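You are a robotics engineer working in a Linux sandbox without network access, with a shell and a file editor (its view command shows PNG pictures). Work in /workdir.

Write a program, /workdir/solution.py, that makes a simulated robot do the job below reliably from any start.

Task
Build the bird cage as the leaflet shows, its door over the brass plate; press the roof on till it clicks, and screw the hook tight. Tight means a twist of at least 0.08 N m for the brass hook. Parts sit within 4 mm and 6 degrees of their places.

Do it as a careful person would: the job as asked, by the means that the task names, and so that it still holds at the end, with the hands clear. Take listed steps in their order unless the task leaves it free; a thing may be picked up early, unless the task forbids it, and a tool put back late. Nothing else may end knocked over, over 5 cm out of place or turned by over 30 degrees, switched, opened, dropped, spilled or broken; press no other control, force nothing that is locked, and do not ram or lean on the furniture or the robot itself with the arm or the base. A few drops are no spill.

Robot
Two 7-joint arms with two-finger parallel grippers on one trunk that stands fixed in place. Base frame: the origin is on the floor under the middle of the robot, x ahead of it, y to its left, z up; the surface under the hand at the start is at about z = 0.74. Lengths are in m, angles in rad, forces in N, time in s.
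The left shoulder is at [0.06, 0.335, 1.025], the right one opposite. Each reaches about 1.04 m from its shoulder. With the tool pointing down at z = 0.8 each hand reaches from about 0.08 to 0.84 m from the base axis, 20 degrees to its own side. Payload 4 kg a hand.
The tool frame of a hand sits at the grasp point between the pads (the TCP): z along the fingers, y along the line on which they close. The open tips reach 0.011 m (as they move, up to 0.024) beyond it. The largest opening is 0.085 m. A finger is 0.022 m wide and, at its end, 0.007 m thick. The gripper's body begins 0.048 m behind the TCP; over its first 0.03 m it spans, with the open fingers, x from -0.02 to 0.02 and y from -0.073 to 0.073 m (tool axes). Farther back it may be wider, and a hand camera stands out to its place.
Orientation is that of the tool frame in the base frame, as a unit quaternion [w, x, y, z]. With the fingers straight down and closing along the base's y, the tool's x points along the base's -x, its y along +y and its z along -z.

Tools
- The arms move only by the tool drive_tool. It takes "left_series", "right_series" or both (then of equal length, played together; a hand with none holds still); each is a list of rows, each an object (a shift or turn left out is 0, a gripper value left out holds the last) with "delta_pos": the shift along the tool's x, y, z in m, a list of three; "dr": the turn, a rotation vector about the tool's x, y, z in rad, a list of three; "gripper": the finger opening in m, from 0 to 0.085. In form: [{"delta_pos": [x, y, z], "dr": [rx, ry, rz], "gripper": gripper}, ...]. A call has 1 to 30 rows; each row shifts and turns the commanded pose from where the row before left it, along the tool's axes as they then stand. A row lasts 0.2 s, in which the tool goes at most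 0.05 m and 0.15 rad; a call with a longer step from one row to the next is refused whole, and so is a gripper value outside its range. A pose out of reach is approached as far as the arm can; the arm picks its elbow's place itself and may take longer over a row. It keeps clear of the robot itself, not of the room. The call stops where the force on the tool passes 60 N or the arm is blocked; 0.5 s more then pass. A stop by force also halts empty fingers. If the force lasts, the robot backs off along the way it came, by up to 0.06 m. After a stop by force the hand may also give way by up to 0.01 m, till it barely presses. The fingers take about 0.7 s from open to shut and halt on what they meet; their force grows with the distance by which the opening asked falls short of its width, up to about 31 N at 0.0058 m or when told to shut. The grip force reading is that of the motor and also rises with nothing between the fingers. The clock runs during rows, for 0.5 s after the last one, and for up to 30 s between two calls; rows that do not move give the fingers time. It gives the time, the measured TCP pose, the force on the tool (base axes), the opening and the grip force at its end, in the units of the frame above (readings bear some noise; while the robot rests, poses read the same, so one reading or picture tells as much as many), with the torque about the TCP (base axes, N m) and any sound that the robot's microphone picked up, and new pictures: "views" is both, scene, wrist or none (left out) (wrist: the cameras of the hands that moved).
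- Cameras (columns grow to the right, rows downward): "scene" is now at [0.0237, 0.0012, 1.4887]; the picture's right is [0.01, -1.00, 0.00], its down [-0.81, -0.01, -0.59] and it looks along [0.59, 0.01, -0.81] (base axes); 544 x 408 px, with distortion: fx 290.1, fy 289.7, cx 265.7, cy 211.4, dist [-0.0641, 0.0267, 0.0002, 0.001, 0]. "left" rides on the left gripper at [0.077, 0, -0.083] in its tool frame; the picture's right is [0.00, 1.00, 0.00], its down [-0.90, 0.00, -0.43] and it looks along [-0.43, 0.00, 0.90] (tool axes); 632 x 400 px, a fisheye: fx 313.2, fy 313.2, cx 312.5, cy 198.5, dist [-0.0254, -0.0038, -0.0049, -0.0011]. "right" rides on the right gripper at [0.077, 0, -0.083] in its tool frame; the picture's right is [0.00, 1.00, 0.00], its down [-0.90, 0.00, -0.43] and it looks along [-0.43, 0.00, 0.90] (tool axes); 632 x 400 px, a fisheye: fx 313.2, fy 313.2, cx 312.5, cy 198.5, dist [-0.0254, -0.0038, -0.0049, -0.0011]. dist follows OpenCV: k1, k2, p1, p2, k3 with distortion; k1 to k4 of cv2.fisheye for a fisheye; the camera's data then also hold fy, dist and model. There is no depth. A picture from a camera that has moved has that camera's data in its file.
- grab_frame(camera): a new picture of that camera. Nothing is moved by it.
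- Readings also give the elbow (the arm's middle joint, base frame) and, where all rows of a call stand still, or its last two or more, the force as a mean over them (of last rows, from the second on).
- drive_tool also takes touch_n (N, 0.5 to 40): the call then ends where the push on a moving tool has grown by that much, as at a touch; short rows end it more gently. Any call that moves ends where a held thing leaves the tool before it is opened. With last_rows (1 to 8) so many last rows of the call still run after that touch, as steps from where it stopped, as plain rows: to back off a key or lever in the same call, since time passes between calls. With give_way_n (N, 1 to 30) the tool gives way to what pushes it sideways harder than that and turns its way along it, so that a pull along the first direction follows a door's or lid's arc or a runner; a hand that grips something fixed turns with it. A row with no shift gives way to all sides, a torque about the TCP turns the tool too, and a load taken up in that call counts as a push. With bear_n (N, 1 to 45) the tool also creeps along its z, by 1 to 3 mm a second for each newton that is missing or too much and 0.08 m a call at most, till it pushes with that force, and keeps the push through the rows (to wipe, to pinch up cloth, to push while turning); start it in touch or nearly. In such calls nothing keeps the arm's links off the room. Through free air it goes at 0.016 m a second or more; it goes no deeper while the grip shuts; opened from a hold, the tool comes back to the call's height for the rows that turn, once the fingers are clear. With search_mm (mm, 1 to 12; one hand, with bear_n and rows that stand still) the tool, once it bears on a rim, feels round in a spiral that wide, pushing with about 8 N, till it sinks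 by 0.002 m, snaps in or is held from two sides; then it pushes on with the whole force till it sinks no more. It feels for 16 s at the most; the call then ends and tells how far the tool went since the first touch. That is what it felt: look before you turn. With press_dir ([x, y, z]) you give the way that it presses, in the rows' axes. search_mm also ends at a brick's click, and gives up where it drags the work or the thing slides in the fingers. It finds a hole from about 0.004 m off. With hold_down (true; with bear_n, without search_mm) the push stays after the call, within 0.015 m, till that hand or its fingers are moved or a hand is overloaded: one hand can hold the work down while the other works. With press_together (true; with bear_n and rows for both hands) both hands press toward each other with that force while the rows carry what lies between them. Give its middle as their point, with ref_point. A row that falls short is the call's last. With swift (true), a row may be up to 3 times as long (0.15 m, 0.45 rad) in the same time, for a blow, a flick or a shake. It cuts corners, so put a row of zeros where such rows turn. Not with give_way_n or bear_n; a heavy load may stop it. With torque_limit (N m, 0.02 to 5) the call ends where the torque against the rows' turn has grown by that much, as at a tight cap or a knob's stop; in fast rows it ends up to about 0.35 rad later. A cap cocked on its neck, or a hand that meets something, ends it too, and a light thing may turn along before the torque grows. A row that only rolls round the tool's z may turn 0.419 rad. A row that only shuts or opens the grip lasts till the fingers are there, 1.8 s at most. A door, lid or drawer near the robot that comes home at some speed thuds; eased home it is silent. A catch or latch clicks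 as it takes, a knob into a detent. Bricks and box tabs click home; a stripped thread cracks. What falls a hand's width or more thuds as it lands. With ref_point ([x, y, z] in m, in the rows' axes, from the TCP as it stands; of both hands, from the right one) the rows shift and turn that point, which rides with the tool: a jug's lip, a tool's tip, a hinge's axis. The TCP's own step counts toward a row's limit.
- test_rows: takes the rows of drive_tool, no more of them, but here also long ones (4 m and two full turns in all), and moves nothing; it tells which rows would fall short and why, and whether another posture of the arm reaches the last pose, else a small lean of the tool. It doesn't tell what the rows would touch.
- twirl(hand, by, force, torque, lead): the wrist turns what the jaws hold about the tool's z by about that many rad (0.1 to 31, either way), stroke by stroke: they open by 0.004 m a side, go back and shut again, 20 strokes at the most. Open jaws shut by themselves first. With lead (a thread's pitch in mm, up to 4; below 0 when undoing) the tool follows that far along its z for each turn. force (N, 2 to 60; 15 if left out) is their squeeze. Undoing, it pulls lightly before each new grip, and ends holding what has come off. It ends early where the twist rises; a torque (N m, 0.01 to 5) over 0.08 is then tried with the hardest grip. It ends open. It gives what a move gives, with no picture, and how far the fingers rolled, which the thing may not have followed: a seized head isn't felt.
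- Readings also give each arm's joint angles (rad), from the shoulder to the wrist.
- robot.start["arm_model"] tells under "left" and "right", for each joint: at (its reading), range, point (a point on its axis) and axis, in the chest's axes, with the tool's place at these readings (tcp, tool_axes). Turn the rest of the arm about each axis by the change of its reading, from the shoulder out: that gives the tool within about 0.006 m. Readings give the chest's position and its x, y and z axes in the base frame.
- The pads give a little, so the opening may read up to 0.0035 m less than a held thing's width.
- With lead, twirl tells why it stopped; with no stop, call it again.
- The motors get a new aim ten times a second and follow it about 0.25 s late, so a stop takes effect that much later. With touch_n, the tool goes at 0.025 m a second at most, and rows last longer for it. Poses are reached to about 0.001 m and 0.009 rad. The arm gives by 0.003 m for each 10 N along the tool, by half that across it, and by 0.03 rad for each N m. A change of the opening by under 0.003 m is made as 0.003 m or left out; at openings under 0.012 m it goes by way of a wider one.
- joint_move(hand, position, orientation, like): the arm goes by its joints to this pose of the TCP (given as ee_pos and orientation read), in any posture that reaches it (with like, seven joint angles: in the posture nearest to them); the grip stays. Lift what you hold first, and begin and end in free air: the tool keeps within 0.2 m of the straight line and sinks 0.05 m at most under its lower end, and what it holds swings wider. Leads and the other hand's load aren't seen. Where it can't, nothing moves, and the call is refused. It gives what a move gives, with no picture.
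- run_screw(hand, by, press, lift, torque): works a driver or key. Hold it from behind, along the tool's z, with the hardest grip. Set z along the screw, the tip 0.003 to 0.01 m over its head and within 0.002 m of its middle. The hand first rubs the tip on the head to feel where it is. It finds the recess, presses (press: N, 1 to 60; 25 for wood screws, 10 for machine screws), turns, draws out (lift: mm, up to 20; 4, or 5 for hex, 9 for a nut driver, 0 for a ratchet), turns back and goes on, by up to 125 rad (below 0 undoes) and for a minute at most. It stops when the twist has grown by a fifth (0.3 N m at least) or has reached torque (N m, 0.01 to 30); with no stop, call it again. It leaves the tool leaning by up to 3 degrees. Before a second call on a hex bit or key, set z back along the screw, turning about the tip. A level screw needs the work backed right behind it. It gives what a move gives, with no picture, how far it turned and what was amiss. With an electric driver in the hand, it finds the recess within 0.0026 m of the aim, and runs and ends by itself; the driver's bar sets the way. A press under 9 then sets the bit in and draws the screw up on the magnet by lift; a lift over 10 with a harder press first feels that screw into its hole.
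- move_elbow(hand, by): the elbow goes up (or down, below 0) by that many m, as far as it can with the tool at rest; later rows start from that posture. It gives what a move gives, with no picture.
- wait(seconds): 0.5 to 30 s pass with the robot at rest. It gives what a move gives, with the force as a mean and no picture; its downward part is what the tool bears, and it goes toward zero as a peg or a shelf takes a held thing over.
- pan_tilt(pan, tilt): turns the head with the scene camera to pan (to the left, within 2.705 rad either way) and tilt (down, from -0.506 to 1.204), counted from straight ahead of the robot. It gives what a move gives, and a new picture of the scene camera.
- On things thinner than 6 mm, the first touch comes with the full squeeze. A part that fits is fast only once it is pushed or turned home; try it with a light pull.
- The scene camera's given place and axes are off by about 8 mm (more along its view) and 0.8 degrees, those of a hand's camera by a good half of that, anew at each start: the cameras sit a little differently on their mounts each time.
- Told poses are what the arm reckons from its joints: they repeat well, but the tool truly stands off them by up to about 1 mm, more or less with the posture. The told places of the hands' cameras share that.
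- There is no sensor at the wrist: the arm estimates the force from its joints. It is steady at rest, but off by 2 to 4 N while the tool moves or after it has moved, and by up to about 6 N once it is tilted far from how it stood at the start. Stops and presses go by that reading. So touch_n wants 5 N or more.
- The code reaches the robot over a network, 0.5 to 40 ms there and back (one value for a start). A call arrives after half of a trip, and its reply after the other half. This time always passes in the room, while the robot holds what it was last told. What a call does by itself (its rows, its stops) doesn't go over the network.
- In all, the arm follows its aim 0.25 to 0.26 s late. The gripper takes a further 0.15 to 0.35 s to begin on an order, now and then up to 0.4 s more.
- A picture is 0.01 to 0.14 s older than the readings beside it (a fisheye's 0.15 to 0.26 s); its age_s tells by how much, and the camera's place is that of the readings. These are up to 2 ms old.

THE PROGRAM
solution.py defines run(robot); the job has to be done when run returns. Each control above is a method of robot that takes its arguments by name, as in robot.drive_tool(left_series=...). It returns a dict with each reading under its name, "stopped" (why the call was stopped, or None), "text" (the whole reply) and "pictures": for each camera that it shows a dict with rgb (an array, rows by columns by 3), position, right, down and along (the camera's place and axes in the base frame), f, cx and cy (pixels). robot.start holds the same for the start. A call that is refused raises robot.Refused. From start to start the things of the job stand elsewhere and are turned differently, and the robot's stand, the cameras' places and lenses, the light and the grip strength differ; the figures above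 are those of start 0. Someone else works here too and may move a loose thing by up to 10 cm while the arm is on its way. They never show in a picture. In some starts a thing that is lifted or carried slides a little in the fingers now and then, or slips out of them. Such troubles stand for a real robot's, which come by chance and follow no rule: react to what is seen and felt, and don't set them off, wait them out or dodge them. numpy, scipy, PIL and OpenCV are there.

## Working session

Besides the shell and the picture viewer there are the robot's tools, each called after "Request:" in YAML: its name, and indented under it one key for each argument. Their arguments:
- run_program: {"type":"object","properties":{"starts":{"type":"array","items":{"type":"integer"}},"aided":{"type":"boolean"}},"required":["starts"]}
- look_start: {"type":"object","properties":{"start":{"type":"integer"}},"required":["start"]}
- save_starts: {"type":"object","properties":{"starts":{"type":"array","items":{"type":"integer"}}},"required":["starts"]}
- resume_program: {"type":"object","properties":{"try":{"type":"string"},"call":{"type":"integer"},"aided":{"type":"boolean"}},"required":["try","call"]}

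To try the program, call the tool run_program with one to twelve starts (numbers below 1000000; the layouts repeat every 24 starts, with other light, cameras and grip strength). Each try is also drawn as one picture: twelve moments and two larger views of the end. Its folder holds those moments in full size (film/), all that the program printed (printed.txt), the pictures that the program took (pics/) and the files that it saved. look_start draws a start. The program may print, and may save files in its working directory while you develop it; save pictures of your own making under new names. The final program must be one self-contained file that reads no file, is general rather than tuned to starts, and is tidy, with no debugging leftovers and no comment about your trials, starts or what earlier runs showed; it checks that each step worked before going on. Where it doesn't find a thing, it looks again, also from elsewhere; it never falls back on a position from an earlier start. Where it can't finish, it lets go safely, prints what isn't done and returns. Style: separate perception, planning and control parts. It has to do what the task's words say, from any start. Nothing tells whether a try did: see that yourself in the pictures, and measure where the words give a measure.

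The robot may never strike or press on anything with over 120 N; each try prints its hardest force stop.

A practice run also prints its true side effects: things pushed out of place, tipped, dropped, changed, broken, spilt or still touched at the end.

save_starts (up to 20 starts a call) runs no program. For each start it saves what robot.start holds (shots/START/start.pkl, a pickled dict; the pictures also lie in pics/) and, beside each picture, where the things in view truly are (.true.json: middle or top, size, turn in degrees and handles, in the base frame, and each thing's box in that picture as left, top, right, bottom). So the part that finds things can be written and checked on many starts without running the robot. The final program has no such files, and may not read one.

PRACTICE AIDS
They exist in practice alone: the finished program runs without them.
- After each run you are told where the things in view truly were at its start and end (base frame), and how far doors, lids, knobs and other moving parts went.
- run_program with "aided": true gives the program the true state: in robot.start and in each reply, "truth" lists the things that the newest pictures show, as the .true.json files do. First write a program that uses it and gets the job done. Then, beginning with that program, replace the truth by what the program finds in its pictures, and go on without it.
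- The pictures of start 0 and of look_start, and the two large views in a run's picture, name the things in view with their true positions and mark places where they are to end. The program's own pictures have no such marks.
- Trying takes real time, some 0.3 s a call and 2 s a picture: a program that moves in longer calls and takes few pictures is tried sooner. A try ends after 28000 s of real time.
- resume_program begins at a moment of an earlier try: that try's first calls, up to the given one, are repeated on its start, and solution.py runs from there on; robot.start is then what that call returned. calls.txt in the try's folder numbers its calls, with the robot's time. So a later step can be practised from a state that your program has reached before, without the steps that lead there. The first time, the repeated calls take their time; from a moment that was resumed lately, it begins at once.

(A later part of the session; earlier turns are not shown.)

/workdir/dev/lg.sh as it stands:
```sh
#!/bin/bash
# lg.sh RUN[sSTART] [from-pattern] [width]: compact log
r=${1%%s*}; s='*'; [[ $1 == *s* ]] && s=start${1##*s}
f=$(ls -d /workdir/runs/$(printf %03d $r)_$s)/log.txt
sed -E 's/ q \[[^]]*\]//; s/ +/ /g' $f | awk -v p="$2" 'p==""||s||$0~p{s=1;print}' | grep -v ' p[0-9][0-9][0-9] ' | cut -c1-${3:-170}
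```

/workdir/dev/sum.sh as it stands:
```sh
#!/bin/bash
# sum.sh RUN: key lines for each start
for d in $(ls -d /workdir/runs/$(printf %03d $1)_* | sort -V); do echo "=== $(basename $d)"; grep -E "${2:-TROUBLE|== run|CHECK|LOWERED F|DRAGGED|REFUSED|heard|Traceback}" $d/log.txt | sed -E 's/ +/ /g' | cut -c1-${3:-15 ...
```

```bash
cd /workdir; dev/lg.sh 35s0 '== DROP' 190 | head -90
```

```text
== DROP first side grille 9
 #96 l drive 11 [0.6822, 0.2087, 1.0925] F [0.8, -0.1, 0.9] [-0.04, 0.03, -0.06] w 0.0128 ey 0.38 t 262.9
 >> heard: thud
TROUBLE the first side grille slipped out of the fingers #96
== put_back first side grille 
== find_again
 #97 l joint 0 [0.3296, 0.3801, 1.1401] F [-0.2, -2.0, 0.9] [0.24, -0.06, 0.03] w 0.0128 ey 0.32 t 267.2
 #98 l drive 1 [0.3296, 0.3803, 1.1401] F [-0.2, -2.2, 0.8] [0.25, -0.06, 0.02] w 0.0853 ey 0.33 t 268.9
 #99 l joint 0 [0.4603, 0.2799, 1.048] F [2.3, 1.8, 3.6] [-0.3, 0.54, -0.16] w 0.0853 ey 0.34 t 272.4
 #102 l joint 0 [0.5982, 0.2498, 1.0774] F [1.9, 0.2, 2.4] [-0.1, 0.51, 0.02] w 0.0853 ey 0.32 t 275.0
 #105 l joint 0 [0.3296, 0.38, 1.1404] F [1.4, 0.9, 1.7] [-0.25, 0.14, -0.13] w 0.0853 ey 0.33 t 279.6
 #106 r drive 1 [0.3297, -0.3801, 1.1399] F [0.0, -0.1, -0.3] [-0.07, 0.18, -0.12] w 0.0853 ey -0.33 t 280.4
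 #107 r joint 0 [0.4604, -0.2802, 1.0473] F [0.3, -1.4, 1.7] [-0.04, 0.45, 0.1] w 0.0853 ey -0.34 t 283.8
 #110 r joint 0 [0.5985, -0.2496, 1.0769] F [-0.3, -1.1, 1.0] [-0.07, 0.31, 0.16] w 0.0853 ey -0.32 t 286.3
 #113 r joint 0 [0.3298, -0.3799, 1.1402] F [1.3, -1.0, 0.6] [0.02, 0.25, -0.15] w 0.0853 ey -0.33 t 291.0
 FIND cage frame 2 (0.6138 -0.0203 0.7400 y-0.04 t0.00) 6.9s
 FIND roof 1 (0.7265 -0.2954 0.7400 y11.86 t0.00) 4.9s
 FIND grille rack 4 (0.7468 0.2189 0.7400 y-91.84 t0.00) 8.9s
 FIND perch holder 2 (0.5091 0.3773 0.7400 y93.99 t0.00) 1.7s
 FIND door holder 3 (0.4747 -0.3240 0.7400 y-89.90 t0.00) 2.8s
 FIND first seed cup 1 (0.4789 -0.1706 0.7400 y1.26 t0.00) 1.6s
 FIND second seed cup 1 (0.5494 -0.2692 0.7400 y-0.65 t0.00) 1.4s
== look_about [0.68 0.22 0.78]
 #114 l joint 0 [0.6246, 0.2206, 1.0575] F [2.2, -0.2, 2.5] [-0.05, 0.53, -0.06] w 0.0853 ey 0.30 t 322.4
 #115 l drive 3 [0.6296, 0.22, 0.9982] F [2.9, 1.4, 2.6] [-0.35, 0.5, -0.1] w 0.0853 ey 0.30 t 323.5
 #118 l drive 5 [0.624, 0.2209, 1.0578] F [0.6, 1.1, 0.8] [-0.09, 0.16, -0.04] w 0.0853 ey 0.30 t 326.1
 #119 l joint 0 [0.625, 0.3219, 1.0301] F [1.3, 0.3, 1.1] [-0.14, 0.07, -0.07] w 0.0853 ey 0.35 t 331.6
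 #120 l drive 3 [0.641, 0.2919, 0.9557] F [-1.9, 0.5, 0.6] [-0.17, -0.19, 0.03] w 0.0853 ey 0.34 t 332.7
 #123 l drive 4 [0.6247, 0.3216, 1.0058] F [-0.4, 0.6, 2.2] [-0.22, -0.03, -0.1] w 0.0853 ey 0.35 t 335.0
 #124 l drive 1 [0.6241, 0.3222, 1.0294] F [-0.3, 0.6, 0.5] [-0.04, -0.02, -0.06] w 0.0853 ey 0.35 t 335.8
 #125 l joint 0 [0.5282, 0.2208, 1.0297] F [0.4, 0.9, 1.4] [-0.16, 0.18, -0.02] w 0.0853 ey 0.36 t 349.8
 #126 l drive 4 [0.5718, 0.2204, 0.9397] F [0.2, 0.3, 2.7] [-0.14, 0.15, -0.01] w 0.0853 ey 0.35 t 351.1
 #129 l drive 4 [0.5285, 0.2213, 0.982] F [-0.4, 0.4, 2.2] [-0.1, 0.03, 0.02] w 0.0853 ey 0.36 t 353.4
 #130 l drive 2 [0.5284, 0.2205, 1.0301] F [0.9, 0.0, 0.3] [-0.14, 0.22, -0.05] w 0.0853 ey 0.36 t 354.4
 #131 l joint 0 [0.6241, 0.1193, 1.0299] F [-0.6, 0.1, 1.0] [-0.04, -0.07, -0.09] w 0.0853 ey 0.21 t 357.9
 #132 l drive 3 [0.6416, 0.1491, 0.9559] F [-1.1, -0.3, 2.8] [-0.18, -0.2, -0.01] w 0.0853 ey 0.23 t 359.0
 #135 l drive 4 [0.6244, 0.1197, 1.0057] F [0.0, 1.1, 1.3] [-0.12, 0.06, -0.18] w 0.0853 ey 0.21 t 361.3
 #136 l drive 1 [0.6245, 0.1197, 1.0293] F [-1.4, 0.2, 1.7] [-0.11, -0.05, -0.06] w 0.0853 ey 0.21 t 362.1
 #137 l joint 0 [0.3298, 0.3799, 1.1402] F [2.7, 1.4, 0.7] [-0.25, 0.45, 0.04] w 0.0853 ey 0.33 t 367.0
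 #138 r joint 0 [0.6342, 0.1966, 1.0583] F [0.5, -0.6, 1.1] [-0.08, 0.36, -0.08] w 0.0853 ey -0.12 t 370.3
 #139 r drive 3 [0.6393, 0.1965, 0.9995] F [-0.8, -1.2, 1.8] [-0.09, 0.47, 0.05] w 0.0853 ey -0.12 t 371.4
 #142 r drive 5 [0.6337, 0.1968, 1.0584] F [-0.1, -2.2, 1.3] [-0.11, 0.14, 0.18] w 0.0853 ey -0.12 t 373.9
 #143 r joint 0 [0.5974, 0.0725, 1.0301] F [-0.5, -0.4, 1.3] [-0.09, 0.23, -0.04] w 0.0853 ey -0.20 t 382.2
 #144 r drive 4 [0.6208, 0.1128, 0.9296] F [0.2, -3.1, 1.2] [0.26, 0.17, -0.08] w 0.0853 ey -0.16 t 383.5
 #147 r drive 5 [0.5969, 0.0729, 0.9676] F [0.2, -0.6, 0.4] [-0.14, 0.14, -0.11] w 0.0853 ey -0.20 t 386.1
 #148 r drive 2 [0.5969, 0.0723, 1.0301] F [0.9, -0.4, -0.6] [-0.24, 0.4, 0.17] w 0.0853 ey -0.20 t 387.0
 #149 r joint 0 [0.4812, 0.2205, 1.0299] F [-0.1, -2.9, 2.0] [-0.03, 0.79, 0.43] w 0.0853 ey -0.02 t 392.2
 #150 r drive 5 [0.5234, 0.2211, 0.8912] F [0.1, -3.3, 3.1] [-0.02, 0.76, 0.39] w 0.0853 ey 0.03 t 393.7
 #153 r drive 4 [0.4804, 0.2209, 0.9339] F [2.0, -2.5, 3.0] [-0.06, 0.95, 0.14] w 0.0853 ey 0.02 t 396.0
 #154 r drive 3 [0.4809, 0.2204, 1.029] F [1.1, -2.2, 1.7] [-0.07, 0.7, 0.17] w 0.0853 ey -0.02 t 397.1
 #155 r joint 0 [0.5414, 0.2633, 1.03] F [0.1, -1.4, 1.1] [-0.02, 0.5, 0.28] w 0.0853 ey -0.04 t 403.6
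 #156 r drive 4 [0.5707, 0.2462, 0.9374] F [-0.8, -1.9, 1.9] [0.02, 0.22, 0.0] w 0.0853 ey -0.03 t 405.0
 #159 r drive 5 [0.5399, 0.2633, 0.9868] F [-0.1, -1.5, 3.3] [-0.16, 0.51, 0.15] w 0.0853 ey -0.03 t 407.6
 #160 r drive 2 [0.5406, 0.2633, 1.0307] F [-1.4, -1.0, 2.4] [-0.23, 0.38, 0.0] w 0.0853 ey -0.04 t 408.5
 #161 r joint 0 [0.3294, -0.3799, 1.14] F [2.2, -0.3, 1.8] [-0.15, 0.64, -0.22] w 0.0853 ey -0.33 t 412.6
 FALLEN first side grille True [0.683, 0.209, 0.832] (0.6869 0.2089 0.7577 y-91.85 t8.68) first side grille 31.6s
== run first side grille left cost 11.8 
 #162 l joint 0 [0.6649, 0.2279, 1.03] F [0.8, 0.8, 2.2] [-0.03, 0.13, -0.2] w 0.0853 ey 0.35 t 447.9
 #163 l drive 1 [0.665, 0.2278, 1.0303] F [1.5, 0.8, 1.0] [-0.22, 0.11, -0.19] w 0.0296 ey 0.35 t 449.6
 FIT first side grille:0.50 | first side grille [-1.6 -0.2 0. 0. 0. 0.3] n 16
 #166 l drive 3 [0.6598, 0.2461, 0.9504] F [1.4, 1.2, 3.0] [-0.01, 0.16, -0.21] w 0.0296 ey 0.37 t 451.9
 FIT first side grille:0.79 | first side grille [-0.2 0.4 0. 0. 0. -0.2] n 72
 #169 l drive 1 [0.6598, 0.2467, 0.9408] F [-0.5, 0.6, 4.3] [0.21, 0.02, 0.02] w 0.0296 ey 0.37 t 453.7
 #170 l drive 9 {'touch_n': 9} [0.6656, 0.2293, 0.9039] F [2.3, -0.1, 4.1] [0.22, 0.44, -0.07] w 0.0296 ey 0.36 t 456.0
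 #171 l drive 1 [0.663, 0.2298, 0.9046] F [-0.7, 0.5, 6.5] [0.3, 0.93, -0.3] w 0.0132 ey 0.36 t 461.5
 #172 l drive 1 [0.6659, 0.2297, 0.9045] F [2.0, 0.8, 4.8] [0.0, 0.3, -0.23] w 0.03 ey 0.36 t 462.8
TROUBLE the fingers did not close on the first side grille #172
== find_again
 #173 l drive 3 [0.6597, 0.2473, 0.9405] F [1.4, -1.2, 1.3] [0.2, 0.11, -0.19] w 0.03 ey 0.37 t 463.9
 #174 l drive 3 [0.66, 0.2475, 1.0306] F [-0.2, 1.2, 2.6] [-0.02, -0.09, -0.07] w 0.03 ey 0.36 t 465.0
 #175 l joint 0 [0.3304, 0.38, 1.1397] F [0.5, 0.9, 1.1] [-0.15, 0.09, -0.09] w 0.03 ey 0.33 t 470.4
 #176 l drive 1 [0.3303, 0.38, 1.1397] F [0.6, 1.0, 1.1] [-0.17, 0.09, -0.09] w 0.0853 ey 0.33 t 471.8
 #177 l joint 0 [0.4612, 0.2798, 1.048] F [0.8, 2.4, 2.0] [-0.4, 0.39, -0.2] w 0.0853 ey 0.34 t 475.2
 #180 l joint 0 [0.598, 0.2499, 1.0774] F [1.7, 1.7, 3.3] [-0.36, 0.56, -0.16] w 0.0853 ey 0.32 t 477.8
 #183 l joint 0 [0.3294, 0.3805, 1.1401] F [0.8, -0.9, 2.2] [0.04, 0.08, -0.01] w 0.0853 ey 0.33 t 482.5
 #184 r drive 1 [0.3298, -0.3801, 1.14] F [1.6, 1.5, 2.1] [-0.29, 0.51, -0.24] w 0.0853 ey -0.33 t 483.2
 #185 r joint 0 [0.4609, -0.2796, 1.0481] F [-0.6, -1.7, 2.1] [0.12, 0.23, 0.06] w 0.0853 ey -0.34 t 486.7
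 #188 r joint 0 [0.5981, -0.2499, 1.0769] F [-0.1, -2.0, 1.9] [0.14, 0.32, 0.09] w 0.0853 ey -0.32 t 489.1
 #191 r joint 0 [0.3297, -0.3798, 1.14] F [1.2, -0.5, 0.9] [-0.04, 0.45, -0.08] w 0.0853 ey -0.33 t 493.8
 FIND cage frame 2 (0.6138 -0.0204 0.7400 y0.01 t0.00) 7.1s
 FIND roof 1 (0.7267 -0.2954 0.7400 y11.87 t0.00) 4.9s
 FIND grille rack 4 (0.7476 0.2196 0.7400 y-91.86 t0.00) 9.4s
 FIND perch holder 2 (0.5087 0.3782 0.7400 y94.13 t0.00) 1.7s
 FIND door holder 3 (0.4751 -0.3241 0.7400 y-89.80 t0.00) 2.9s
 FIND first seed cup 1 (0.4795 -0.1715 0.7400 y-2.10 t0.00) 1.5s
 FIND second seed cup 1 (0.5502 -0.2697 0.7400 y-0.80 t0.00) 1.5s
== look_about [0.68 0.22 0.78]
 #192 l joint 0 [0.6245, 0.2207, 1.0574] F [1.3, 0.7, 2.9] [-0.19, 0.4, -0.11] w 0.0853 ey 0.31 t 526.2
 #193 l drive 3 [0.6301, 0.2202, 0.9975] F [1.3, 0.7, 2.6] [-0.11, 0.32, -0.12] w 0.0853 ey 0.30 t 527.3
 #196 l drive 5 [0.6236, 0.2207, 1.0582] F [3.5, 1.1, 2.8] [-0.29, 0.73, -0.18] w 0.0853 ey 0.31 t 529.8
```

```bash
cd /workdir; dev/sum.sh 35 'TROUBLE|== run|== DROP|FALLEN|CHECK|LOWERED F|DRAGGED|REFUSED|heard|Traceback|GAVE|== drag' 140 | awk '/start0/{c=0} {c++} !(/start0/==0 && 0){print}' | awk 'BEGIN{s=0} /===/{n=0; s=($2=="035_start0")} {n++; if(!s || n<28 || /hook/) print}'
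```

```text
=== 035_start0
== run floor pan left cost 3.4 
 CHECK floor pan [ 0.13 1.18 -1.29 0.06 0.43 0.51] (0.6159 -0.0206 0.7567 y-89.44 t0.43)
== run first side grille left cost 7.8 
== DROP first side grille 9
 >> heard: thud
TROUBLE the first side grille slipped out of the fingers #96
 FALLEN first side grille True [0.683, 0.209, 0.832] (0.6869 0.2089 0.7577 y-91.85 t8.68) first side grille 31.6s
== run first side grille left cost 11.8 
TROUBLE the fingers did not close on the first side grille #172
 FALLEN first side grille True [0.681, 0.209, 0.832] (0.6842 0.2088 0.7577 y-91.91 t7.65) first side grille 33.8s
== run first side grille left cost 11.6 
TROUBLE the fingers did not close on the first side grille #250
 FALLEN first side grille True [0.678, 0.21, 0.833] (0.6779 0.2097 0.7582 y-91.92 t5.00) grille rack 28.9s
== drag (0.7467 0.2195 0.7400 y-91.81 t0.00)
TROUBLE the fingers did not close on the front grille #328
== drag (0.7498 0.2193 0.7400 y-91.81 t0.00)
TROUBLE the fingers did not close on the front grille #358
== drag (0.7490 0.2206 0.7400 y-91.82 t0.00)
TROUBLE the fingers did not close on the front grille #388
GAVE UP first side grille
== drag (0.7489 0.2197 0.7400 y-91.66 t0.00)
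TROUBLE the fingers did not close on the front grille #402
== drag (0.7489 0.2203 0.7400 y-91.64 t0.00)
TROUBLE the fingers did not close on the front grille #432
== drag (0.7483 0.2200 0.7400 y-91.71 t0.00)
TROUBLE the front grille is not where it was #455
TROUBLE there is no way to take the hook to its place #852
TROUBLE there is no way to take the hook to its place #873
TROUBLE there is no way to take the hook to its place #889
TROUBLE there is no way to take the hook to its place #905
TROUBLE there is no way to take the hook to its place #921
TROUBLE there is no way to take the hook to its place #937
GAVE UP hook
=== 035_start2
== run floor pan left cost 3.4 
== DROP floor pan 9
TROUBLE the floor pan slipped out of the fingers #54
 FALLEN floor pan True [0.535, 0.194, 0.751] (0.5346 0.1937 0.7403 y-4.12 t0.24) floor pan 19.3s
== run floor pan left cost 3.4 
TROUBLE the floor pan slipped out of the fingers #131
 FALLEN floor pan True [0.535, 0.194, 0.751] (0.5345 0.1936 0.7403 y-93.97 t0.24) floor pan 19.8s
== run floor pan left cost 3.4 
TROUBLE the floor pan is not where it was #204
 FALLEN floor pan True [0.487, 0.192, 0.751] (0.4865 0.1917 0.7401 y-4.00 t0.05) floor pan 19.1s
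== run floor pan left cost 3.4 
 CHECK floor pan [-0.96 -0.34 -2.27 0.13 -0.68 -0.29] (0.6160 -0.0195 0.7557 y179.91 t0.69)
== run first side grille left cost 7.4 
 CHECK first side grille [ 0.6 -0.63 -1.46 0. 0.03 -0.02] (0.6155 -0.1150 0.7685 y0.11 t0.04)
== drag (0.7394 0.2101 0.7400 y-91.16 t0.00)
 DRAGGED True (0.6789 0.2345 0.7400 y-115.69 t0.00)
== run second side grille left cost 2.5 
 CHECK second side grille [-0.36 -0.06 -1.37 -0.1 -0.11 -0.09] (0.6155 0.0752 0.7686 y-179.84 t0.15)
== run back grille left cost 8.4 
 CHECK back grille [-0.82 -2.42 2.56 -0.59 -0.25 -0.46] (0.7112 -0.0194 0.7726 y90.13 t0.64)
== drag (0.6785 0.2338 0.7400 y-115.77 t0.00)
 DRAGGED True (0.7347 0.2176 0.7400 y-92.11 t0.00)
== run first seed cup right cost 8.7 
== DROP first seed cup 6
TROUBLE the first seed cup slipped out of the fingers #550
 >> heard: crash
 FALLEN first seed cup False [0.868, -0.144, 0.835] (0.8674 -0.1600 0.8322 y79.92 t80.17) first seed cup 26.7s
 FALLEN first seed cup False [0.864, -0.64, 0.788] (0.8585 -0.6282 0.7973 y115.00 t125.45) first seed cup 27.1s
 FALLEN first seed cup False [0.866, -0.147, 0.832] (0.8574 -0.1492 0.8183 y15.20 t32.95) first seed cup 36.4s
 FALLEN first seed cup False [0.87, -0.637, 0.796] (0.8650 -0.6249 0.8049 y115.08 t124.59) first seed cup 30.1s
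 FALLEN first seed cup False [0.871, -0.304, 0.771] (0.8704 -0.3180 0.7641 y78.91 t64.50) first seed cup 42.2s
 FALLEN first seed cup False [0.677, -0.64, 0.828] (0.6710 -0.6285 0.8370 y114.99 t125.14) first seed cup 41.6s
TROUBLE the first seed cup is not found #883
GAVE UP first seed cup
== run second seed cup right cost 9.1 
 CHECK second seed cup [-0.43 -0.09 -3.77 0.55 -0.46 -0.06] (0.6863 -0.0635 0.8403 y160.00 t0.19)
== run perch left cost 0.8 
== DROP perch 10
TROUBLE the perch slipped out of the fingers #937
 FALLEN perch True [0.597, 0.421, 0.758] (0.5965 0.4207 0.7583 y-178.30 t7.90) perch 15.2s
== run perch left cost 1.1 
 CHECK perch [ 1.54 0.29 -1.82 0.2 -0. -0.13] (0.6159 -0.0212 0.8442 y-89.98 t0.20)
== run front grille left cost 2.3 
 CHECK front grille [ 0.16 -0.14 -1.53 -0.02 -0.05 0.16] (0.5208 -0.0199 0.7685 y-89.68 t0.05)
== run sliding door right cost 6.1 
== DROP sliding door 9
 >> heard: thud, thud
TROUBLE the sliding door slipped out of the fingers #1117
TROUBLE the robot refused joint_move: it found no way there; nothing moved #1147
 REFUSED the robot refused joint_move: it found no way there; nothing moved {'position': array([ 0.34, -0.35, 1.03]), 'orientation': array([
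TROUBLE the robot refused joint_move: it found no way there; nothing moved #1154
 REFUSED the robot refused joint_move: it found no way there; nothing moved {'position': array([0.33, 0.38, 1.14]), 'orientation': array([0.
GAVE UP sliding door
== run roof right cost 1.5 
 >> heard: snap
 CHECK roof [ 0.19 -0.29 0.46 -0.01 -0.1 -0.18] (0.6153 -0.0202 0.9188 y-179.95 t0.10)
== run hook right cost 8.4 
 CHECK hook [-0.67 -0.25 1.3 -0.99 -0.36 -0.01] (0.6165 -0.0222 0.9725 y-0.76 t1.06)
=== 035_start7
== run floor pan left cost 3.4 
 CHECK floor pan [-0.26 -0.72 -1.96 0.94 0.31 0.26] (0.6162 -0.0185 0.7560 y-179.82 t0.99)
== run first side grille left cost 11.8 
 CHECK first side grille [ 0.56 0.06 -1.39 0.06 0.01 -0.03] (0.6163 -0.1142 0.7686 y0.02 t0.06)
== drag (0.7504 0.2486 0.7400 y-97.95 t0.00)
 DRAGGED True (0.7482 0.2466 0.7400 y-135.73 t0.00)
== run second side grille left cost 2.1 
== DROP second side grille 6
TROUBLE the second side grille slipped out of the fingers #179
 FALLEN second side grille True [0.773, 0.231, 0.832] (0.7685 0.2364 0.7576 y-135.71 t0.26) grille rack 35.0s
== run second side grille left cost 2.1 
 CHECK second side grille [-0.36 -0.32 1.06 -0.34 0.04 -0.04] (0.6159 0.0762 0.7711 y-179.99 t0.34)
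== run back grille left cost 5.6 
== DROP back grille 8
TROUBLE the back grille slipped out of the fingers #312
 FALLEN back grille True [0.82, 0.178, 0.851] (0.8181 0.2036 0.7782 y-135.27 t12.84) back grille 37.8s
== run back grille left cost 7.5 
 CHECK back grille [ 1.28 -0.52 0.64 -0.12 -0.24 0.15] (0.7113 -0.0181 0.7706 y90.14 t0.27)
== drag (0.7480 0.2475 0.7400 y-135.84 t0.00)
 DRAGGED True (0.7488 0.2507 0.7400 y-102.63 t0.00)
== run first seed cup right cost 10.6 
== DROP first seed cup 8
TROUBLE the first seed cup slipped out of the fingers #469
 FALLEN first seed cup True [0.563, -0.244, 0.761] (0.5702 -0.2543 0.7514 y96.05 t52.90) first seed cup 36.3s
== run first seed cup right cost 9.9 
 CHECK first seed cup [ 0.75 -0.07 -1.52 0.45 0.33 -0.11] (0.6845 0.0241 0.8414 y-159.89 t0.66)
== run second seed cup right cost 8.1 
 CHECK second seed cup [ 0.14 -0.03 -1.53 0.47 -0.02 -0.25] (0.6853 -0.0616 0.8407 y160.05 t0.23)
== run perch left cost 0.8 
== DROP perch 10
 >> heard: thud
TROUBLE the perch slipped out of the fingers #637
TROUBLE the robot refused joint_move: it found no way there; nothing moved #690
 REFUSED the robot refused joint_move: it found no way there; nothing moved {'position': array([0.36, 0.36, 1.03]), 'orientation': array([0.
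TROUBLE the robot refused joint_move: it found no way there; nothing moved #697
 REFUSED the robot refused joint_move: it found no way there; nothing moved {'position': array([ 0.33, -0.38, 1.14]), 'orientation': array([
GAVE UP perch
== run front grille left cost 11.9 
== DROP front grille 10
 >> heard: thud
TROUBLE the front grille slipped out of the fingers #709
 FALLEN front grille True [0.581, 0.302, 0.767] (0.6545 0.2923 0.7607 y-97.37 t81.45) front grille 31.6s
== run front grille right cost 1.9 RELAY
 CHECK front grille [-0.21 0.19 -1.39 0.37 -0.06 -0.15] (0.5215 -0.0193 0.7686 y-89.97 t0.37)
== run sliding door right cost 3.4 
== DROP sliding door 9
 >> heard: thud
TROUBLE the sliding door slipped out of the fingers #870
 FALLEN sliding door True [0.455, 0.006, 0.745] (0.4919 0.0101 0.7425 y-83.82 t73.29) sliding door 19.5s
 FALLEN sliding door True [0.456, 0.006, 0.745] (0.4922 0.0098 0.7425 y-84.52 t73.62) sliding door 19.5s
TROUBLE there is no way to take the sliding door to its place #986
 FALLEN sliding door True [0.455, 0.007, 0.744] (0.4915 0.0104 0.7425 y-84.35 t74.01) sliding door 17.1s
 FALLEN sliding door True [0.455, 0.006, 0.745] (0.4922 0.0096 0.7424 y-84.46 t73.66) sliding door 19.4s
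TROUBLE there is no way to take the sliding door to its place #1100
 FALLEN sliding door True [0.455, 0.008, 0.745] (0.4918 0.0119 0.7424 y-84.25 t73.49) sliding door 19.9s
 FALLEN sliding door True [0.456, 0.006, 0.745] (0.4923 0.0098 0.7424 y-84.49 t73.71) sliding door 22.2s
TROUBLE there is no way to take the sliding door to its place #1214
 FALLEN sliding door True [0.455, 0.005, 0.745] (0.4914 0.0092 0.7425 y-83.69 t73.32) sliding door 21.2s
 FALLEN sliding door True [0.456, 0.006, 0.744] (0.4924 0.0097 0.7424 y-84.50 t73.76) sliding door 23.0s
TROUBLE there is no way to take the sliding door to its place #1328
 FALLEN sliding door True [0.455, 0.007, 0.745] (0.4916 0.0105 0.7424 y-83.81 t73.24) sliding door 20.0s
 FALLEN sliding door True [0.455, 0.006, 0.745] (0.4922 0.0098 0.7424 y-84.50 t73.64) sliding door 23.0s
TROUBLE there is no way to take the sliding door to its place #1442
GAVE UP sliding door
== run roof right cost 1.5 
 LOWERED False [-0.05 -0.45 9.76 0.18 0.03 0.27]
 >> heard: snap
 CHECK roof [ 1.35 -0.56 1.86 -0.26 -0.03 -0.26] (0.6149 -0.0193 0.9202 y179.83 t0.26)
== run hook right cost 8.4 
 CHECK hook [-0.54 -0.11 1.18 -0.58 -0.53 0. ] (0.6145 -0.0196 0.9737 y-0.24 t0.64)
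=== 035_start10
== run floor pan left cost 3.4 
 LOWERED False [-1.75 0.05 7.36 -0.12 0.02 0.05]
 LOWERED False [ 0.48 -0.73 10.67 -0.15 -0.64 -0.31]
 LOWERED False [-1.38 0.57 8.39 0.2 0.13 0.04]
 LOWERED False [-1.16 -0.68 8.66 0.07 0.14 -0.06]
 LOWERED False [ 0.9 -0.43 9.04 -0.08 -0.37 -0.01]
 LOWERED False [-3.01 0.22 8.88 0.13 0.46 0.02]
 CHECK floor pan [-0.65 1.28 -2.05 0.1 -0.7 -0.32] (0.6026 -0.0091 0.7560 y-173.49 t0.71)
== run first side grille left cost 6.3 
 CHECK first side grille [ 0.7 0.1 -1.69 0.11 0.01 -0.15] (0.6134 -0.1018 0.7683 y6.59 t0.11)
== drag (0.7502 0.2640 0.7400 y-83.39 t0.00)
 DRAGGED True (0.7478 0.2626 0.7400 y-136.70 t0.00)
== run second side grille left cost 2.0 
 CHECK second side grille [-0.2 -0.47 -0.69 -0.39 -0.05 -0.02] (0.5906 0.0872 0.7693 y-173.23 t0.39)
== run back grille left cost 4.2 
 CHECK back grille [ 0.34 0.01 -0.96 0.06 0.06 -0.19] (0.6961 0.0040 0.7690 y96.67 t0.08)
== drag (0.7479 0.2609 0.7400 y-136.54 t0.00)
 DRAGGED True (0.7470 0.2703 0.7400 y-83.11 t0.00)
== run first seed cup right cost 9.4 
 CHECK first seed cup [-0.41 1.15 -1.25 0.48 0.17 0.12] (0.6665 0.0423 0.8399 y-153.16 t0.57)
== run second seed cup right cost 8.4 
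 CHECK second seed cup [-0.4 0.05 -0.58 -0.09 0.15 -0.08] (0.6759 -0.0438 0.8406 y166.83 t0.33)
== run perch left cost 0.5 
== DROP perch 10
 >> heard: thud
TROUBLE the perch slipped out of the fingers #484
 >> heard: thud
 FALLEN perch False [0.594, -0.279, 0.761] (0.5942 -0.2793 0.7609 y-92.24 t0.92) perch 13.3s
 FALLEN perch False [0.594, -0.293, 0.757] (0.5945 -0.2927 0.7573 y-92.18 t0.91) perch 18.1s
 FALLEN perch True [0.594, -0.283, 0.761] (0.5936 -0.2833 0.7608 y-92.48 t0.50) perch 18.1s
 FALLEN perch False [0.595, -0.293, 0.757] (0.5946 -0.2929 0.7570 y-91.91 t1.55) perch 20.5s
 FALLEN perch False [0.593, -0.293, 0.759] (0.5930 -0.2927 0.7590 y88.48 t3.35) perch 22.5s
 FALLEN perch True [0.595, -0.282, 0.758] (0.5949 -0.2820 0.7580 y-92.34 t0.50) perch 23.5s
TROUBLE there is no way to take the perch to its place #801
 FALLEN perch False [0.594, -0.278, 0.76] (0.5943 -0.2784 0.7603 y87.46 t0.54) perch 13.6s
 FALLEN perch False [0.595, -0.293, 0.756] (0.5950 -0.2926 0.7564 y87.86 t0.88) perch 22.2s
 FALLEN perch True [0.594, -0.281, 0.759] (0.5941 -0.2809 0.7586 y87.58 t0.26) perch 22.2s
 FALLEN perch False [0.595, -0.28, 0.759] (0.5951 -0.2802 0.7590 y-92.46 t0.03) perch 25.0s
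 FALLEN perch False [0.594, -0.291, 0.757] (0.5938 -0.2908 0.7570 y87.88 t1.46) perch 25.0s
 FALLEN perch False [0.594, -0.291, 0.759] (0.5939 -0.2912 0.7585 y-92.06 t1.26) perch 28.9s
TROUBLE the perch is not found #1116
GAVE UP perch
== run front grille left cost 1.5 
 CHECK front grille [-0.33 0.03 -1.11 0.07 0.1 0.07] (0.5079 -0.0183 0.7689 y-83.08 t0.12)
== run sliding door right cost 3.1 
== DROP sliding door 8
TROUBLE the sliding door slipped out of the fingers #1192
 FALLEN sliding door True [0.511, -0.36, 0.794] (0.5184 -0.3660 0.7579 y-125.51 t2.23) sliding door 20.3s
== run sliding door right cost 3.1 
 CHECK sliding door [ 0.42 -0.43 -0.38 0.6 -0.58 0.27] (0.5016 -0.0207 0.7841 y-82.92 t0.78)
== run roof right cost 1.5 
 LOWERED False [-0.02 0.24 10.2 -0.18 -0.03 -0.01]
 LOWERED False [-0.37 0.46 10.57 0.02 0.32 -0.29]
 LOWERED False [-0. 0.35 10.23 -0.26 -0.12 0.06]
 LOWERED False [ 0.11 -1.2 10.68 -0.19 0.3 0.13]
 >> heard: snap
 CHECK roof [ 1.34 -0.8 0.98 0.01 -0.06 -0.14] (0.6020 -0.0079 0.9193 y-173.24 t0.07)
== run hook right cost 5.8 
== DROP hook 7
TROUBLE the hook slipped out of the fingers #1396
TROUBLE the robot refused joint_move: it found no way there; nothing moved #1423
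 REFUSED the robot refused joint_move: it found no way there; nothing moved {'position': array([ 0.25, -0.36, 1.03]), 'orientation': array([
TROUBLE the robot refused joint_move: it found no way there; nothing moved #1431
 REFUSED the robot refused joint_move: it found no way there; nothing moved {'position': array([0.33, 0.38, 1.14]), 'orientation': array([0.
GAVE UP hook
```

```bash
cd /workdir; f() { grep -B${3:-9} -A${4:-9} "REFUSED" runs/035_start$1/log.txt | grep -v ' p[0-9][0-9][0-9] ' | sed -E 's/F \[[^]]*\] \[[^]]*\]//; s/ +/ /g' | cut -c1-250 | head -$2; }; f 2 34 7 2; echo; f 7 30 7 2; echo; f 10 30 7 2
```

```text
 #1140 l drive 4 [0.473, -0.3451, 1.0579] w 0.0852 q [ 1.03 0.9 -0.02 0.54 0.08 1.2 0.01] ey 0.05 t 2620.6
 #1141 l joint 0 [0.4281, -0.2317, 1.0299] w 0.0852 q [ 0.95 0.44 -0.01 1.91 0.28 -0.27 -0.23] ey 0.19 t 2625.8
 #1142 l drive 4 [0.4456, -0.2617, 0.9178] w 0.0852 q [ 1. 0.72 0.06 1.89 0.19 -0.53 -0.15] ey 0.10 t 2627.1
 #1145 l drive 4 [0.4279, -0.2312, 0.9659] w 0.0852 q [ 0.99 0.57 0.05 1.98 0.22 -0.47 -0.17] ey 0.14 t 2629.5
 #1146 l drive 2 [0.4279, -0.2309, 1.0297] w 0.0852 q [ 0.94 0.44 -0.02 1.91 0.27 -0.27 -0.21] ey 0.19 t 2630.4
TROUBLE the robot refused joint_move: it found no way there; nothing moved #1147
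 REFUSED the robot refused joint_move: it found no way there; nothing moved {'position': array([ 0.34, -0.35, 1.03]), 'orientation': array([ 0.12, -0.58, 0.7 , -0.41]), 'like': array([ 1.57, 0.69, 0.26, 1.29, 0.76, 0.67, -0.16])}
 #1148 l joint 0 [0.308, -0.3464, 1.0293] w 0.0852 q [ 1.63 0.67 0.27 1.34 0.79 0.69 -0.21] ey 0.07 t 2634.1
 #1149 l drive 4 [0.35, -0.3464, 0.944] w 0.0852 q [ 1.6 0.79 0.36 1.42 0.88 0.47 -0.37] ey 0.03 t 2635.4
 #1152 l drive 5 [0.3078, -0.347, 0.9865] w 0.0852 q [ 1.65 0.72 0.31 1.4 0.84 0.6 -0.32] ey 0.05 t 2638.0
 #1153 l drive 2 [0.308, -0.3464, 1.0303] w 0.0852 q [ 1.62 0.67 0.26 1.33 0.79 0.69 -0.21] ey 0.07 t 2639.1
TROUBLE the robot refused joint_move: it found no way there; nothing moved #1154
 REFUSED the robot refused joint_move: it found no way there; nothing moved {'position': array([0.33, 0.38, 1.14]), 'orientation': array([0., 1., 0., 0.]), 'like': array([-0.17, -0.1 , -0. , 1.65, -0. , 1.59, 0.17])}
 #1155 l joint 0 [0.3303, 0.3802, 1.1397] w 0.0852 q [-0.14 -0.1 0.04 1.65 0. 1.59 0.18] ey 0.33 t 2644.4
GAVE UP sliding door

 #683 r drive 5 [0.4732, 0.3133, 1.0442] w 0.0851 q [ 0.86 0.83 -0.06 0.75 -0.28 1.1 1.35] ey -0.10 t 1498.5
 #684 r joint 0 [0.4536, 0.2416, 1.0302] w 0.0851 q [ 1.11 0.49 0.28 1.84 0.76 -0.33 -0.76] ey -0.15 t 1505.4
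 #685 r drive 4 [0.4714, 0.2721, 0.9175] w 0.0851 q [ 1.19 0.78 0.41 1.81 0.52 -0.57 -0.62] ey -0.06 t 1506.7
 #688 r drive 4 [0.4536, 0.2414, 0.9662] w 0.0851 q [ 1.18 0.62 0.39 1.91 0.57 -0.51 -0.62] ey -0.10 t 1509.1
 #689 r drive 2 [0.4544, 0.2418, 1.03] w 0.0851 q [ 1.11 0.49 0.28 1.84 0.76 -0.33 -0.76] ey -0.15 t 1510.0
TROUBLE the robot refused joint_move: it found no way there; nothing moved #690
 REFUSED the robot refused joint_move: it found no way there; nothing moved {'position': array([0.36, 0.36, 1.03]), 'orientation': array([0.12, 0.58, 0.7 , 0.41]), 'like': array([ 1.51, 0.73, 0.25, 1.23, 0.72, 0.66, -0.09])}
 #691 r joint 0 [0.3342, 0.3669, 1.0297] w 0.0851 q [1.54 0.8 0.22 0.99 0.57 0.96 0.87] ey -0.03 t 1516.2
 #692 r drive 5 [0.3855, 0.3674, 0.8965] w 0.0851 q [1.48 0.95 0.27 1.13 0.64 0.67 0.71] ey 0.01 t 1517.8
 #695 r drive 4 [0.3339, 0.3669, 0.9273] w 0.0851 q [1.56 0.9 0.27 1.15 0.64 0.75 0.68] ey -0.00 t 1520.1
 #696 r drive 3 [0.3339, 0.3673, 1.0298] w 0.0851 q [1.52 0.8 0.19 0.99 0.59 0.97 0.86] ey -0.03 t 1521.3
TROUBLE the robot refused joint_move: it found no way there; nothing moved #697
 REFUSED the robot refused joint_move: it found no way there; nothing moved {'position': array([ 0.33, -0.38, 1.14]), 'orientation': array([0., 1., 0., 0.]), 'like': array([-0.17, -0.1 , 0. , 1.65, 0. , 1.59, 0.17])}
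 #698 r joint 0 [0.3303, -0.3797, 1.1404] w 0.0851 q [-0.14 -0.1 0.04 1.65 0. 1.59 0.18] ey -0.33 t 1526.4
GAVE UP perch

 #1416 l joint 0 [0.3877, -0.2735, 1.0294] w 0.0851 q [ 0.85 0.5 -0.34 1.85 -0.61 -0.3 0.67] ey 0.18 t 3204.7
 #1417 l drive 4 [0.4052, -0.3042, 0.9173] w 0.0851 q [ 0.81 0.8 -0.43 1.82 -0.4 -0.55 0.58] ey 0.12 t 3206.1
 #1420 l drive 4 [0.3878, -0.2737, 0.9668] w 0.0851 q [ 0.8 0.64 -0.42 1.91 -0.45 -0.49 0.57] ey 0.16 t 3208.4
 #1421 l drive 2 [0.3875, -0.2736, 1.0302] w 0.0851 q [ 0.84 0.5 -0.34 1.86 -0.56 -0.3 0.63] ey 0.18 t 3209.4
 #1422 l drive 2 [0.3885, -0.2739, 1.0726] w 0.0851 q [ 0.94 0.41 -0.2 1.8 -0.67 -0.16 0.7 ] ey 0.20 t 3210.3
TROUBLE the robot refused joint_move: it found no way there; nothing moved #1423
 REFUSED the robot refused joint_move: it found no way there; nothing moved {'position': array([ 0.25, -0.36, 1.03]), 'orientation': array([ 0.09, 0.73, -0.1 , 0.67]), 'like': array([ 1.66, 1.07, -0.2 , 1.11, -1.45, -1.56, 0.98])}
 #1424 l joint 0 [0.3109, -0.3439, 1.0298] w 0.0851 q [ 1.4 0.57 0.03 1.5 0.99 0.47 -0.13] ey 0.11 t 3216.1
 #1425 l drive 4 [0.3514, -0.3551, 0.9154] w 0.0851 q [ 1.51 0.79 0.34 1.55 1.32 0.15 -0.6 ] ey 0.03 t 3217.5
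 #1428 l drive 5 [0.3105, -0.3435, 0.9574] w 0.0851 q [ 1.52 0.67 0.22 1.6 1.22 0.3 -0.47] ey 0.07 t 3220.1
 #1429 l drive 2 [0.3108, -0.3436, 1.031] w 0.0851 q [ 1.38 0.57 0. 1.5 1.01 0.48 -0.14] ey 0.11 t 3221.2
 #1430 l drive 2 [0.3076, -0.3436, 1.0586] w 0.0829 q [ 1.33 0.55 -0.08 1.44 0.92 0.56 -0.02] ey 0.12 t 3222.1
TROUBLE the robot refused joint_move: it found no way there; nothing moved #1431
 REFUSED the robot refused joint_move: it found no way there; nothing moved {'position': array([0.33, 0.38, 1.14]), 'orientation': array([0., 1., 0., 0.]), 'like': array([-0.17, -0.1 , -0. , 1.65, -0. , 1.59, 0.17])}
 #1432 l joint 0 [0.3297, 0.3799, 1.1399] w 0.0851 q [-0.1 -0.1 0.08 1.65 0.01 1.59 0.18] ey 0.33 t 3226.8
GAVE UP hook
```

```bash
cd /workdir; dev/lg.sh 35s10 '== run floor pan' 200 | head -75
```

```text
== run floor pan left cost 3.4 
 #44 l joint 0 [0.5077, 0.2482, 1.0298] F [-1.1, 1.0, 0.8] [-0.13, -0.08, 0.04] w 0.0851 ey 0.31 t 165.3
 #45 l drive 1 [0.5069, 0.2483, 1.0303] F [-1.5, 1.2, 0.4] [-0.12, -0.05, 0.1] w 0.0301 ey 0.31 t 167.0
 FIT floor pan:0.89 | floor pan [ 0.9 -0.9 0. 0. 0. 0.1] n 83
 #48 l drive 6 [0.5077, 0.2474, 0.8254] F [-0.9, 0.6, 0.6] [0.09, -0.09, -0.03] w 0.0301 ey 0.29 t 169.9
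 FIT floor pan:0.81 | floor pan [0. 0. 0. 0. 0. 0.1] n 96
 #51 l drive 1 [0.5077, 0.2476, 0.8155] F [-1.4, 0.4, 0.4] [0.19, -0.17, 0.05] w 0.0301 ey 0.29 t 171.7
 #52 l drive 8 {'touch_n': 9} [0.5078, 0.2477, 0.7743] F [0.0, 0.4, 0.7] [0.12, 0.05, 0.12] w 0.0301 ey 0.29 t 173.8
 #53 l drive 1 [0.5079, 0.2476, 0.7756] F [-0.3, 0.6, 1.3] [0.04, 0.05, 0.14] w 0.0029 ey 0.29 t 175.2
== lift floor pan 
 #54 l drive 13 [0.5072, 0.2479, 0.9794] F [-0.4, 0.9, -0.8] [0.09, 0.05, 0.03] w 0.0029 ey 0.31 t 178.3
== carry_over floor pan 
 FIT floor pan:0.87 | floor pan [-0.1 0.3 -0.8 0.8 -0.3 -0. ] n 78
 HOLD [-0.1 0.3 -0.3 0.9 -0.1 -0. ] 0.1s
 #57 r joint 0 [0.4835, -0.1508, 1.0303] F [-1.2, -1.2, -0.9] [0.25, -0.16, 0.15] w 0.0851 ey -0.32 t 187.8
 #58 r drive 3 [0.5161, -0.1181, 0.9522] F [-0.5, -1.8, -1.7] [0.33, -0.05, 0.17] w 0.0851 ey -0.29 t 188.9
 #59 l drive 10 [0.5955, 0.0496, 0.9784] F [-0.9, 0.7, 0.1] [0.11, -0.1, 0.15] w 0.0029 ey 0.21 t 191.5
 FIT cage frame:0.85/0.84 | cage frame [-0.5 0.2 0. 0. 0. 0.1] n 641
 FIT floor pan:0.79/0.85 cage frame:0.86/0.84 | floor pan [ 2. -0.4 3.6 -0.1 -5.3 0.1] cage frame [0. 0. 0. 0. 0. 0.] n 802
 HOLD [ 1.9 -0. 3.3 0.7 -5.4 0.1] 1.4s
 BRING [ 1.42 0.05 -5.43 0.1 -5.39 -0.43]
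 #64 l drive 8 {'touch_n': 9} [0.593, 0.0497, 0.982] F [-1.0, 0.9, -1.2] [0.11, 0.07, 0.11] w 0.0029 ey 0.21 t 197.0
 FIT cage frame:0.83/0.84 | cage frame [ 0. -0.1 0. 0. 0. -0. ] n 649
 FIT floor pan:0.77/0.77 cage frame:0.84/0.84 | floor pan [ 0.1 0.1 -1.1 0.4 0.4 -0.1] cage frame [0. 0. 0. 0. 0. 0.] n 793
 HOLD [ 2.1 0.1 2.3 1.1 -5. -0. ] 1.4s
 BRING [-0.57 -0.48 0.45 -0.42 0.29 0.11]
 #69 l drive 3 {'touch_n': 9} [0.593, 0.0495, 0.9808] F [-0.8, 0.7, 0.0] [0.21, -0.01, 0.11] w 0.0029 ey 0.21 t 201.6
 #70 l drive 30 {'touch_n': 9} [0.5928, 0.0501, 0.8328] F [-0.8, 0.6, 0.2] [0.05, 0.11, -0.01] w 0.0029 ey 0.19 t 208.1
 #71 l drive 2 {'touch_n': 9} [0.5927, 0.0491, 0.8234] F [0.5, 1.0, 0.4] [-0.02, 0.1, -0.03] w 0.0029 ey 0.19 t 209.1
== insert floor pan 
 FIT cage frame:0.88/0.81 | cage frame [ 0.1 0.1 0. 0. 0. -0. ] n 575
 FIT floor pan:0.76/0.58 cage frame:0.86/0.82 | floor pan [ 0.5 0.2 2.6 -0.5 -0.9 -0.1] cage frame [0. 0. 0. 0. 0. 0.] n 786
 FIT floor pan:0.80/0.57 cage frame:0.86/0.82 | floor pan [ 0.6 0.2 2.8 -0.5 -0.9 -0. ] cage frame [0. 0. 0. 0. 0. 0.] n 789
 FIT floor pan:0.76/0.58 cage frame:0.84/0.81 | floor pan [ 1.3 0.2 -4. -0.5 -0.9 -0. ] cage frame [0. 0. 0. 0. 0. 0.] n 791
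 FIT floor pan:0.79/0.57 cage frame:0.83/0.81 | floor pan [ 2.1 0.4 -11.8 -0.5 -0.9 0. ] cage frame [0. 0. 0. 0. 0. 0.] n 791
 HOLD [ 2.6 0.3 4.9 0.6 -5.9 -0. ] 3.0s
 BRING [-0.39 1.08 9.22 0.55 -0.63 0.09]
 #76 l drive 4 {'touch_n': 9} [0.5924, 0.0505, 0.8147] F [1.4, -0.1, 0.9] [0.23, 0.29, 0.12] w 0.0029 ey 0.18 t 215.5
 FIT cage frame:0.84/0.82 | cage frame [-0.1 0.1 0. 0. 0. 0.1] n 576
 FIT floor pan:0.63/0.29 cage frame:0.84/0.83 | floor pan [ 0.2 0.4 0.2 0.1 -0.7 0. ] cage frame [0. 0. 0. 0. 0. 0.] n 738
 FIT floor pan:0.71/0.27 cage frame:0.84/0.82 | floor pan [ 0.2 0.4 0.3 0.1 -0.7 0. ] cage frame [0. 0. 0. 0. 0. 0.] n 750
 FIT floor pan:0.66/0.25 cage frame:0.84/0.81 | floor pan [ 0.9 0.4 -6.4 0. -0.8 0. ] cage frame [0. 0. 0. 0. 0. 0.] n 750
 FIT floor pan:0.63/0.27 cage frame:0.84/0.83 | floor pan [ 1.2 -0. -14.8 -0.4 0.4 0.1] cage frame [0. 0. 0. 0. 0. 0.] n 754
 HOLD [ 2.7 0.5 5.2 0.7 -6.6 -0. ] 3.0s
 BRING [-0.04 -0.44 -1.04 -0.24 -1.13 0.05]
 #81 l drive 4 {'touch_n': 9} [0.5919, 0.0504, 0.8155] F [1.3, 0.2, 1.2] [0.2, 0.27, 0.07] w 0.0029 ey 0.18 t 221.9
 #82 l drive 9 {'touch_n': 6} [0.5933, 0.05, 0.8055] F [3.1, 0.5, 1.5] [0.12, 0.2, -0.01] w 0.0029 ey 0.18 t 224.4
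 >> stopped in row 9 (left hand): the force on the tool changed by as much as was asked; the commanded pose now lies on the row's line, as far along as the tool got
 LOWERED False [-1.75 0.05 7.36 -0.12 0.02 0.05]
 #83 l drive 2 [0.591, 0.0501, 0.815] F [-1.0, 0.8, -0.8] [0.07, -0.13, -0.08] w 0.0029 ey 0.18 t 225.4
 FIT cage frame:0.83/0.79 | cage frame [-2.3 2.2 0. 0. 0. 1.3] n 601
 FIT floor pan:0.60/0.48 cage frame:0.84/0.82 | floor pan [-0.4 0.1 -1. 0. 0.7 -0. ] cage frame [0. 0. 0. 0. 0. 0.] n 784
 FIT floor pan:0.62/0.48 cage frame:0.84/0.82 | floor pan [-0.4 0.1 -1.1 0.1 0.7 -0. ] cage frame [0. 0. 0. 0. 0. 0.] n 784
 FIT floor pan:0.62/0.48 cage frame:0.84/0.82 | floor pan [ 0.5 0.1 -7.8 -0. 0.7 0. ] cage frame [0. 0. 0. 0. 0. 0.] n 785
 FIT floor pan:0.65/0.49 cage frame:0.83/0.82 | floor pan [ 1.4 0.1 -15.5 -0.1 0.7 0. ] cage frame [0. 0. 0. 0. 0. 0.] n 785
 HOLD [ 2.5 0.6 4. 0.7 -5.9 -0.1] 3.1s
 BRING [-1.95 2. 1.18 -0.25 0.71 -1.24]
 #88 l drive 4 {'touch_n': 9} [0.5884, 0.0522, 0.8137] F [1.4, 0.5, 1.0] [0.09, 0.15, -0.01] w 0.0029 ey 0.18 t 231.8
 FIT cage frame:0.85/0.83 | cage frame [-0.3 0.4 0. 0. 0. 0.2] n 577
 FIT floor pan:0.58/0.35 cage frame:0.84/0.83 | floor pan [ 0.2 -0. 0. 0.4 -0.3 0.1] cage frame [0. 0. 0. 0. 0. 0.] n 757
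 FIT floor pan:0.59/0.30 cage frame:0.85/0.83 | floor pan [ 0.2 -0.1 0.3 0.3 -0.4 0.1] cage frame [0. 0. 0. 0. 0. 0.] n 752
 FIT floor pan:0.57/0.28 cage frame:0.84/0.83 | floor pan [ 1. -0. -6.4 0.2 -0.4 0.1] cage frame [0. 0. 0. 0. 0. 0.] n 751
 FIT floor pan:0.68/0.28 cage frame:0.85/0.83 | floor pan [ 1.8 -0.6 -12.8 -0.9 0.2 0.3] cage frame [0. 0. 0. 0. 0. 0.] n 752
 HOLD [ 2.6 0.5 4.1 1.1 -6.2 -0. ] 2.9s
 BRING [-0.51 -0.21 -0.6 -0.37 -0.41 -0.18]
 #93 l drive 4 {'touch_n': 9} [0.5877, 0.0523, 0.8142] F [2.8, 0.2, 0.1] [0.15, 0.46, -0.01] w 0.0029 ey 0.18 t 238.1
 #94 l drive 9 {'touch_n': 6} [0.5878, 0.0528, 0.808] F [1.8, 1.0, 1.8] [0.02, 0.33, -0.2] w 0.0029 ey 0.18 t 240.0
 >> stopped in row 7 (left hand): the force on the tool changed by as much as was asked; the commanded pose now lies on the row's line, as far along as the tool got
 LOWERED False [ 0.48 -0.73 10.67 -0.15 -0.64 -0.31]
 #95 l drive 2 [0.587, 0.0521, 0.8138] F [0.2, 0.5, -0.6] [0.05, 0.05, 0.0] w 0.0029 ey 0.18 t 240.9
 FIT cage frame:0.87/0.83 | cage frame [-1.5 1.2 0. 0. 0. 0.9] n 583
 FIT floor pan:0.61/0.58 cage frame:0.86/0.83 | floor pan [-0. 0.2 0.6 -0.1 0.1 0. ] cage frame [0. 0. 0. 0. 0. 0.] n 774
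 FIT floor pan:0.64/0.57 cage frame:0.86/0.82 | floor pan [-0. 0.2 0.9 -0.2 0.2 0. ] cage frame [0. 0. 0. 0. 0. 0.] n 772
 FIT floor pan:0.63/0.59 cage frame:0.86/0.83 | floor pan [ 0.8 0.3 -5.9 -0.3 0.2 0.1] cage frame [0. 0. 0. 0. 0. 0.] n 772
 FIT floor pan:0.62/0.59 cage frame:0.86/0.83 | floor pan [ 1.7 0.4 -13.7 -0.3 0.2 0.1] cage frame [0. 0. 0. 0. 0. 0.] n 774
```

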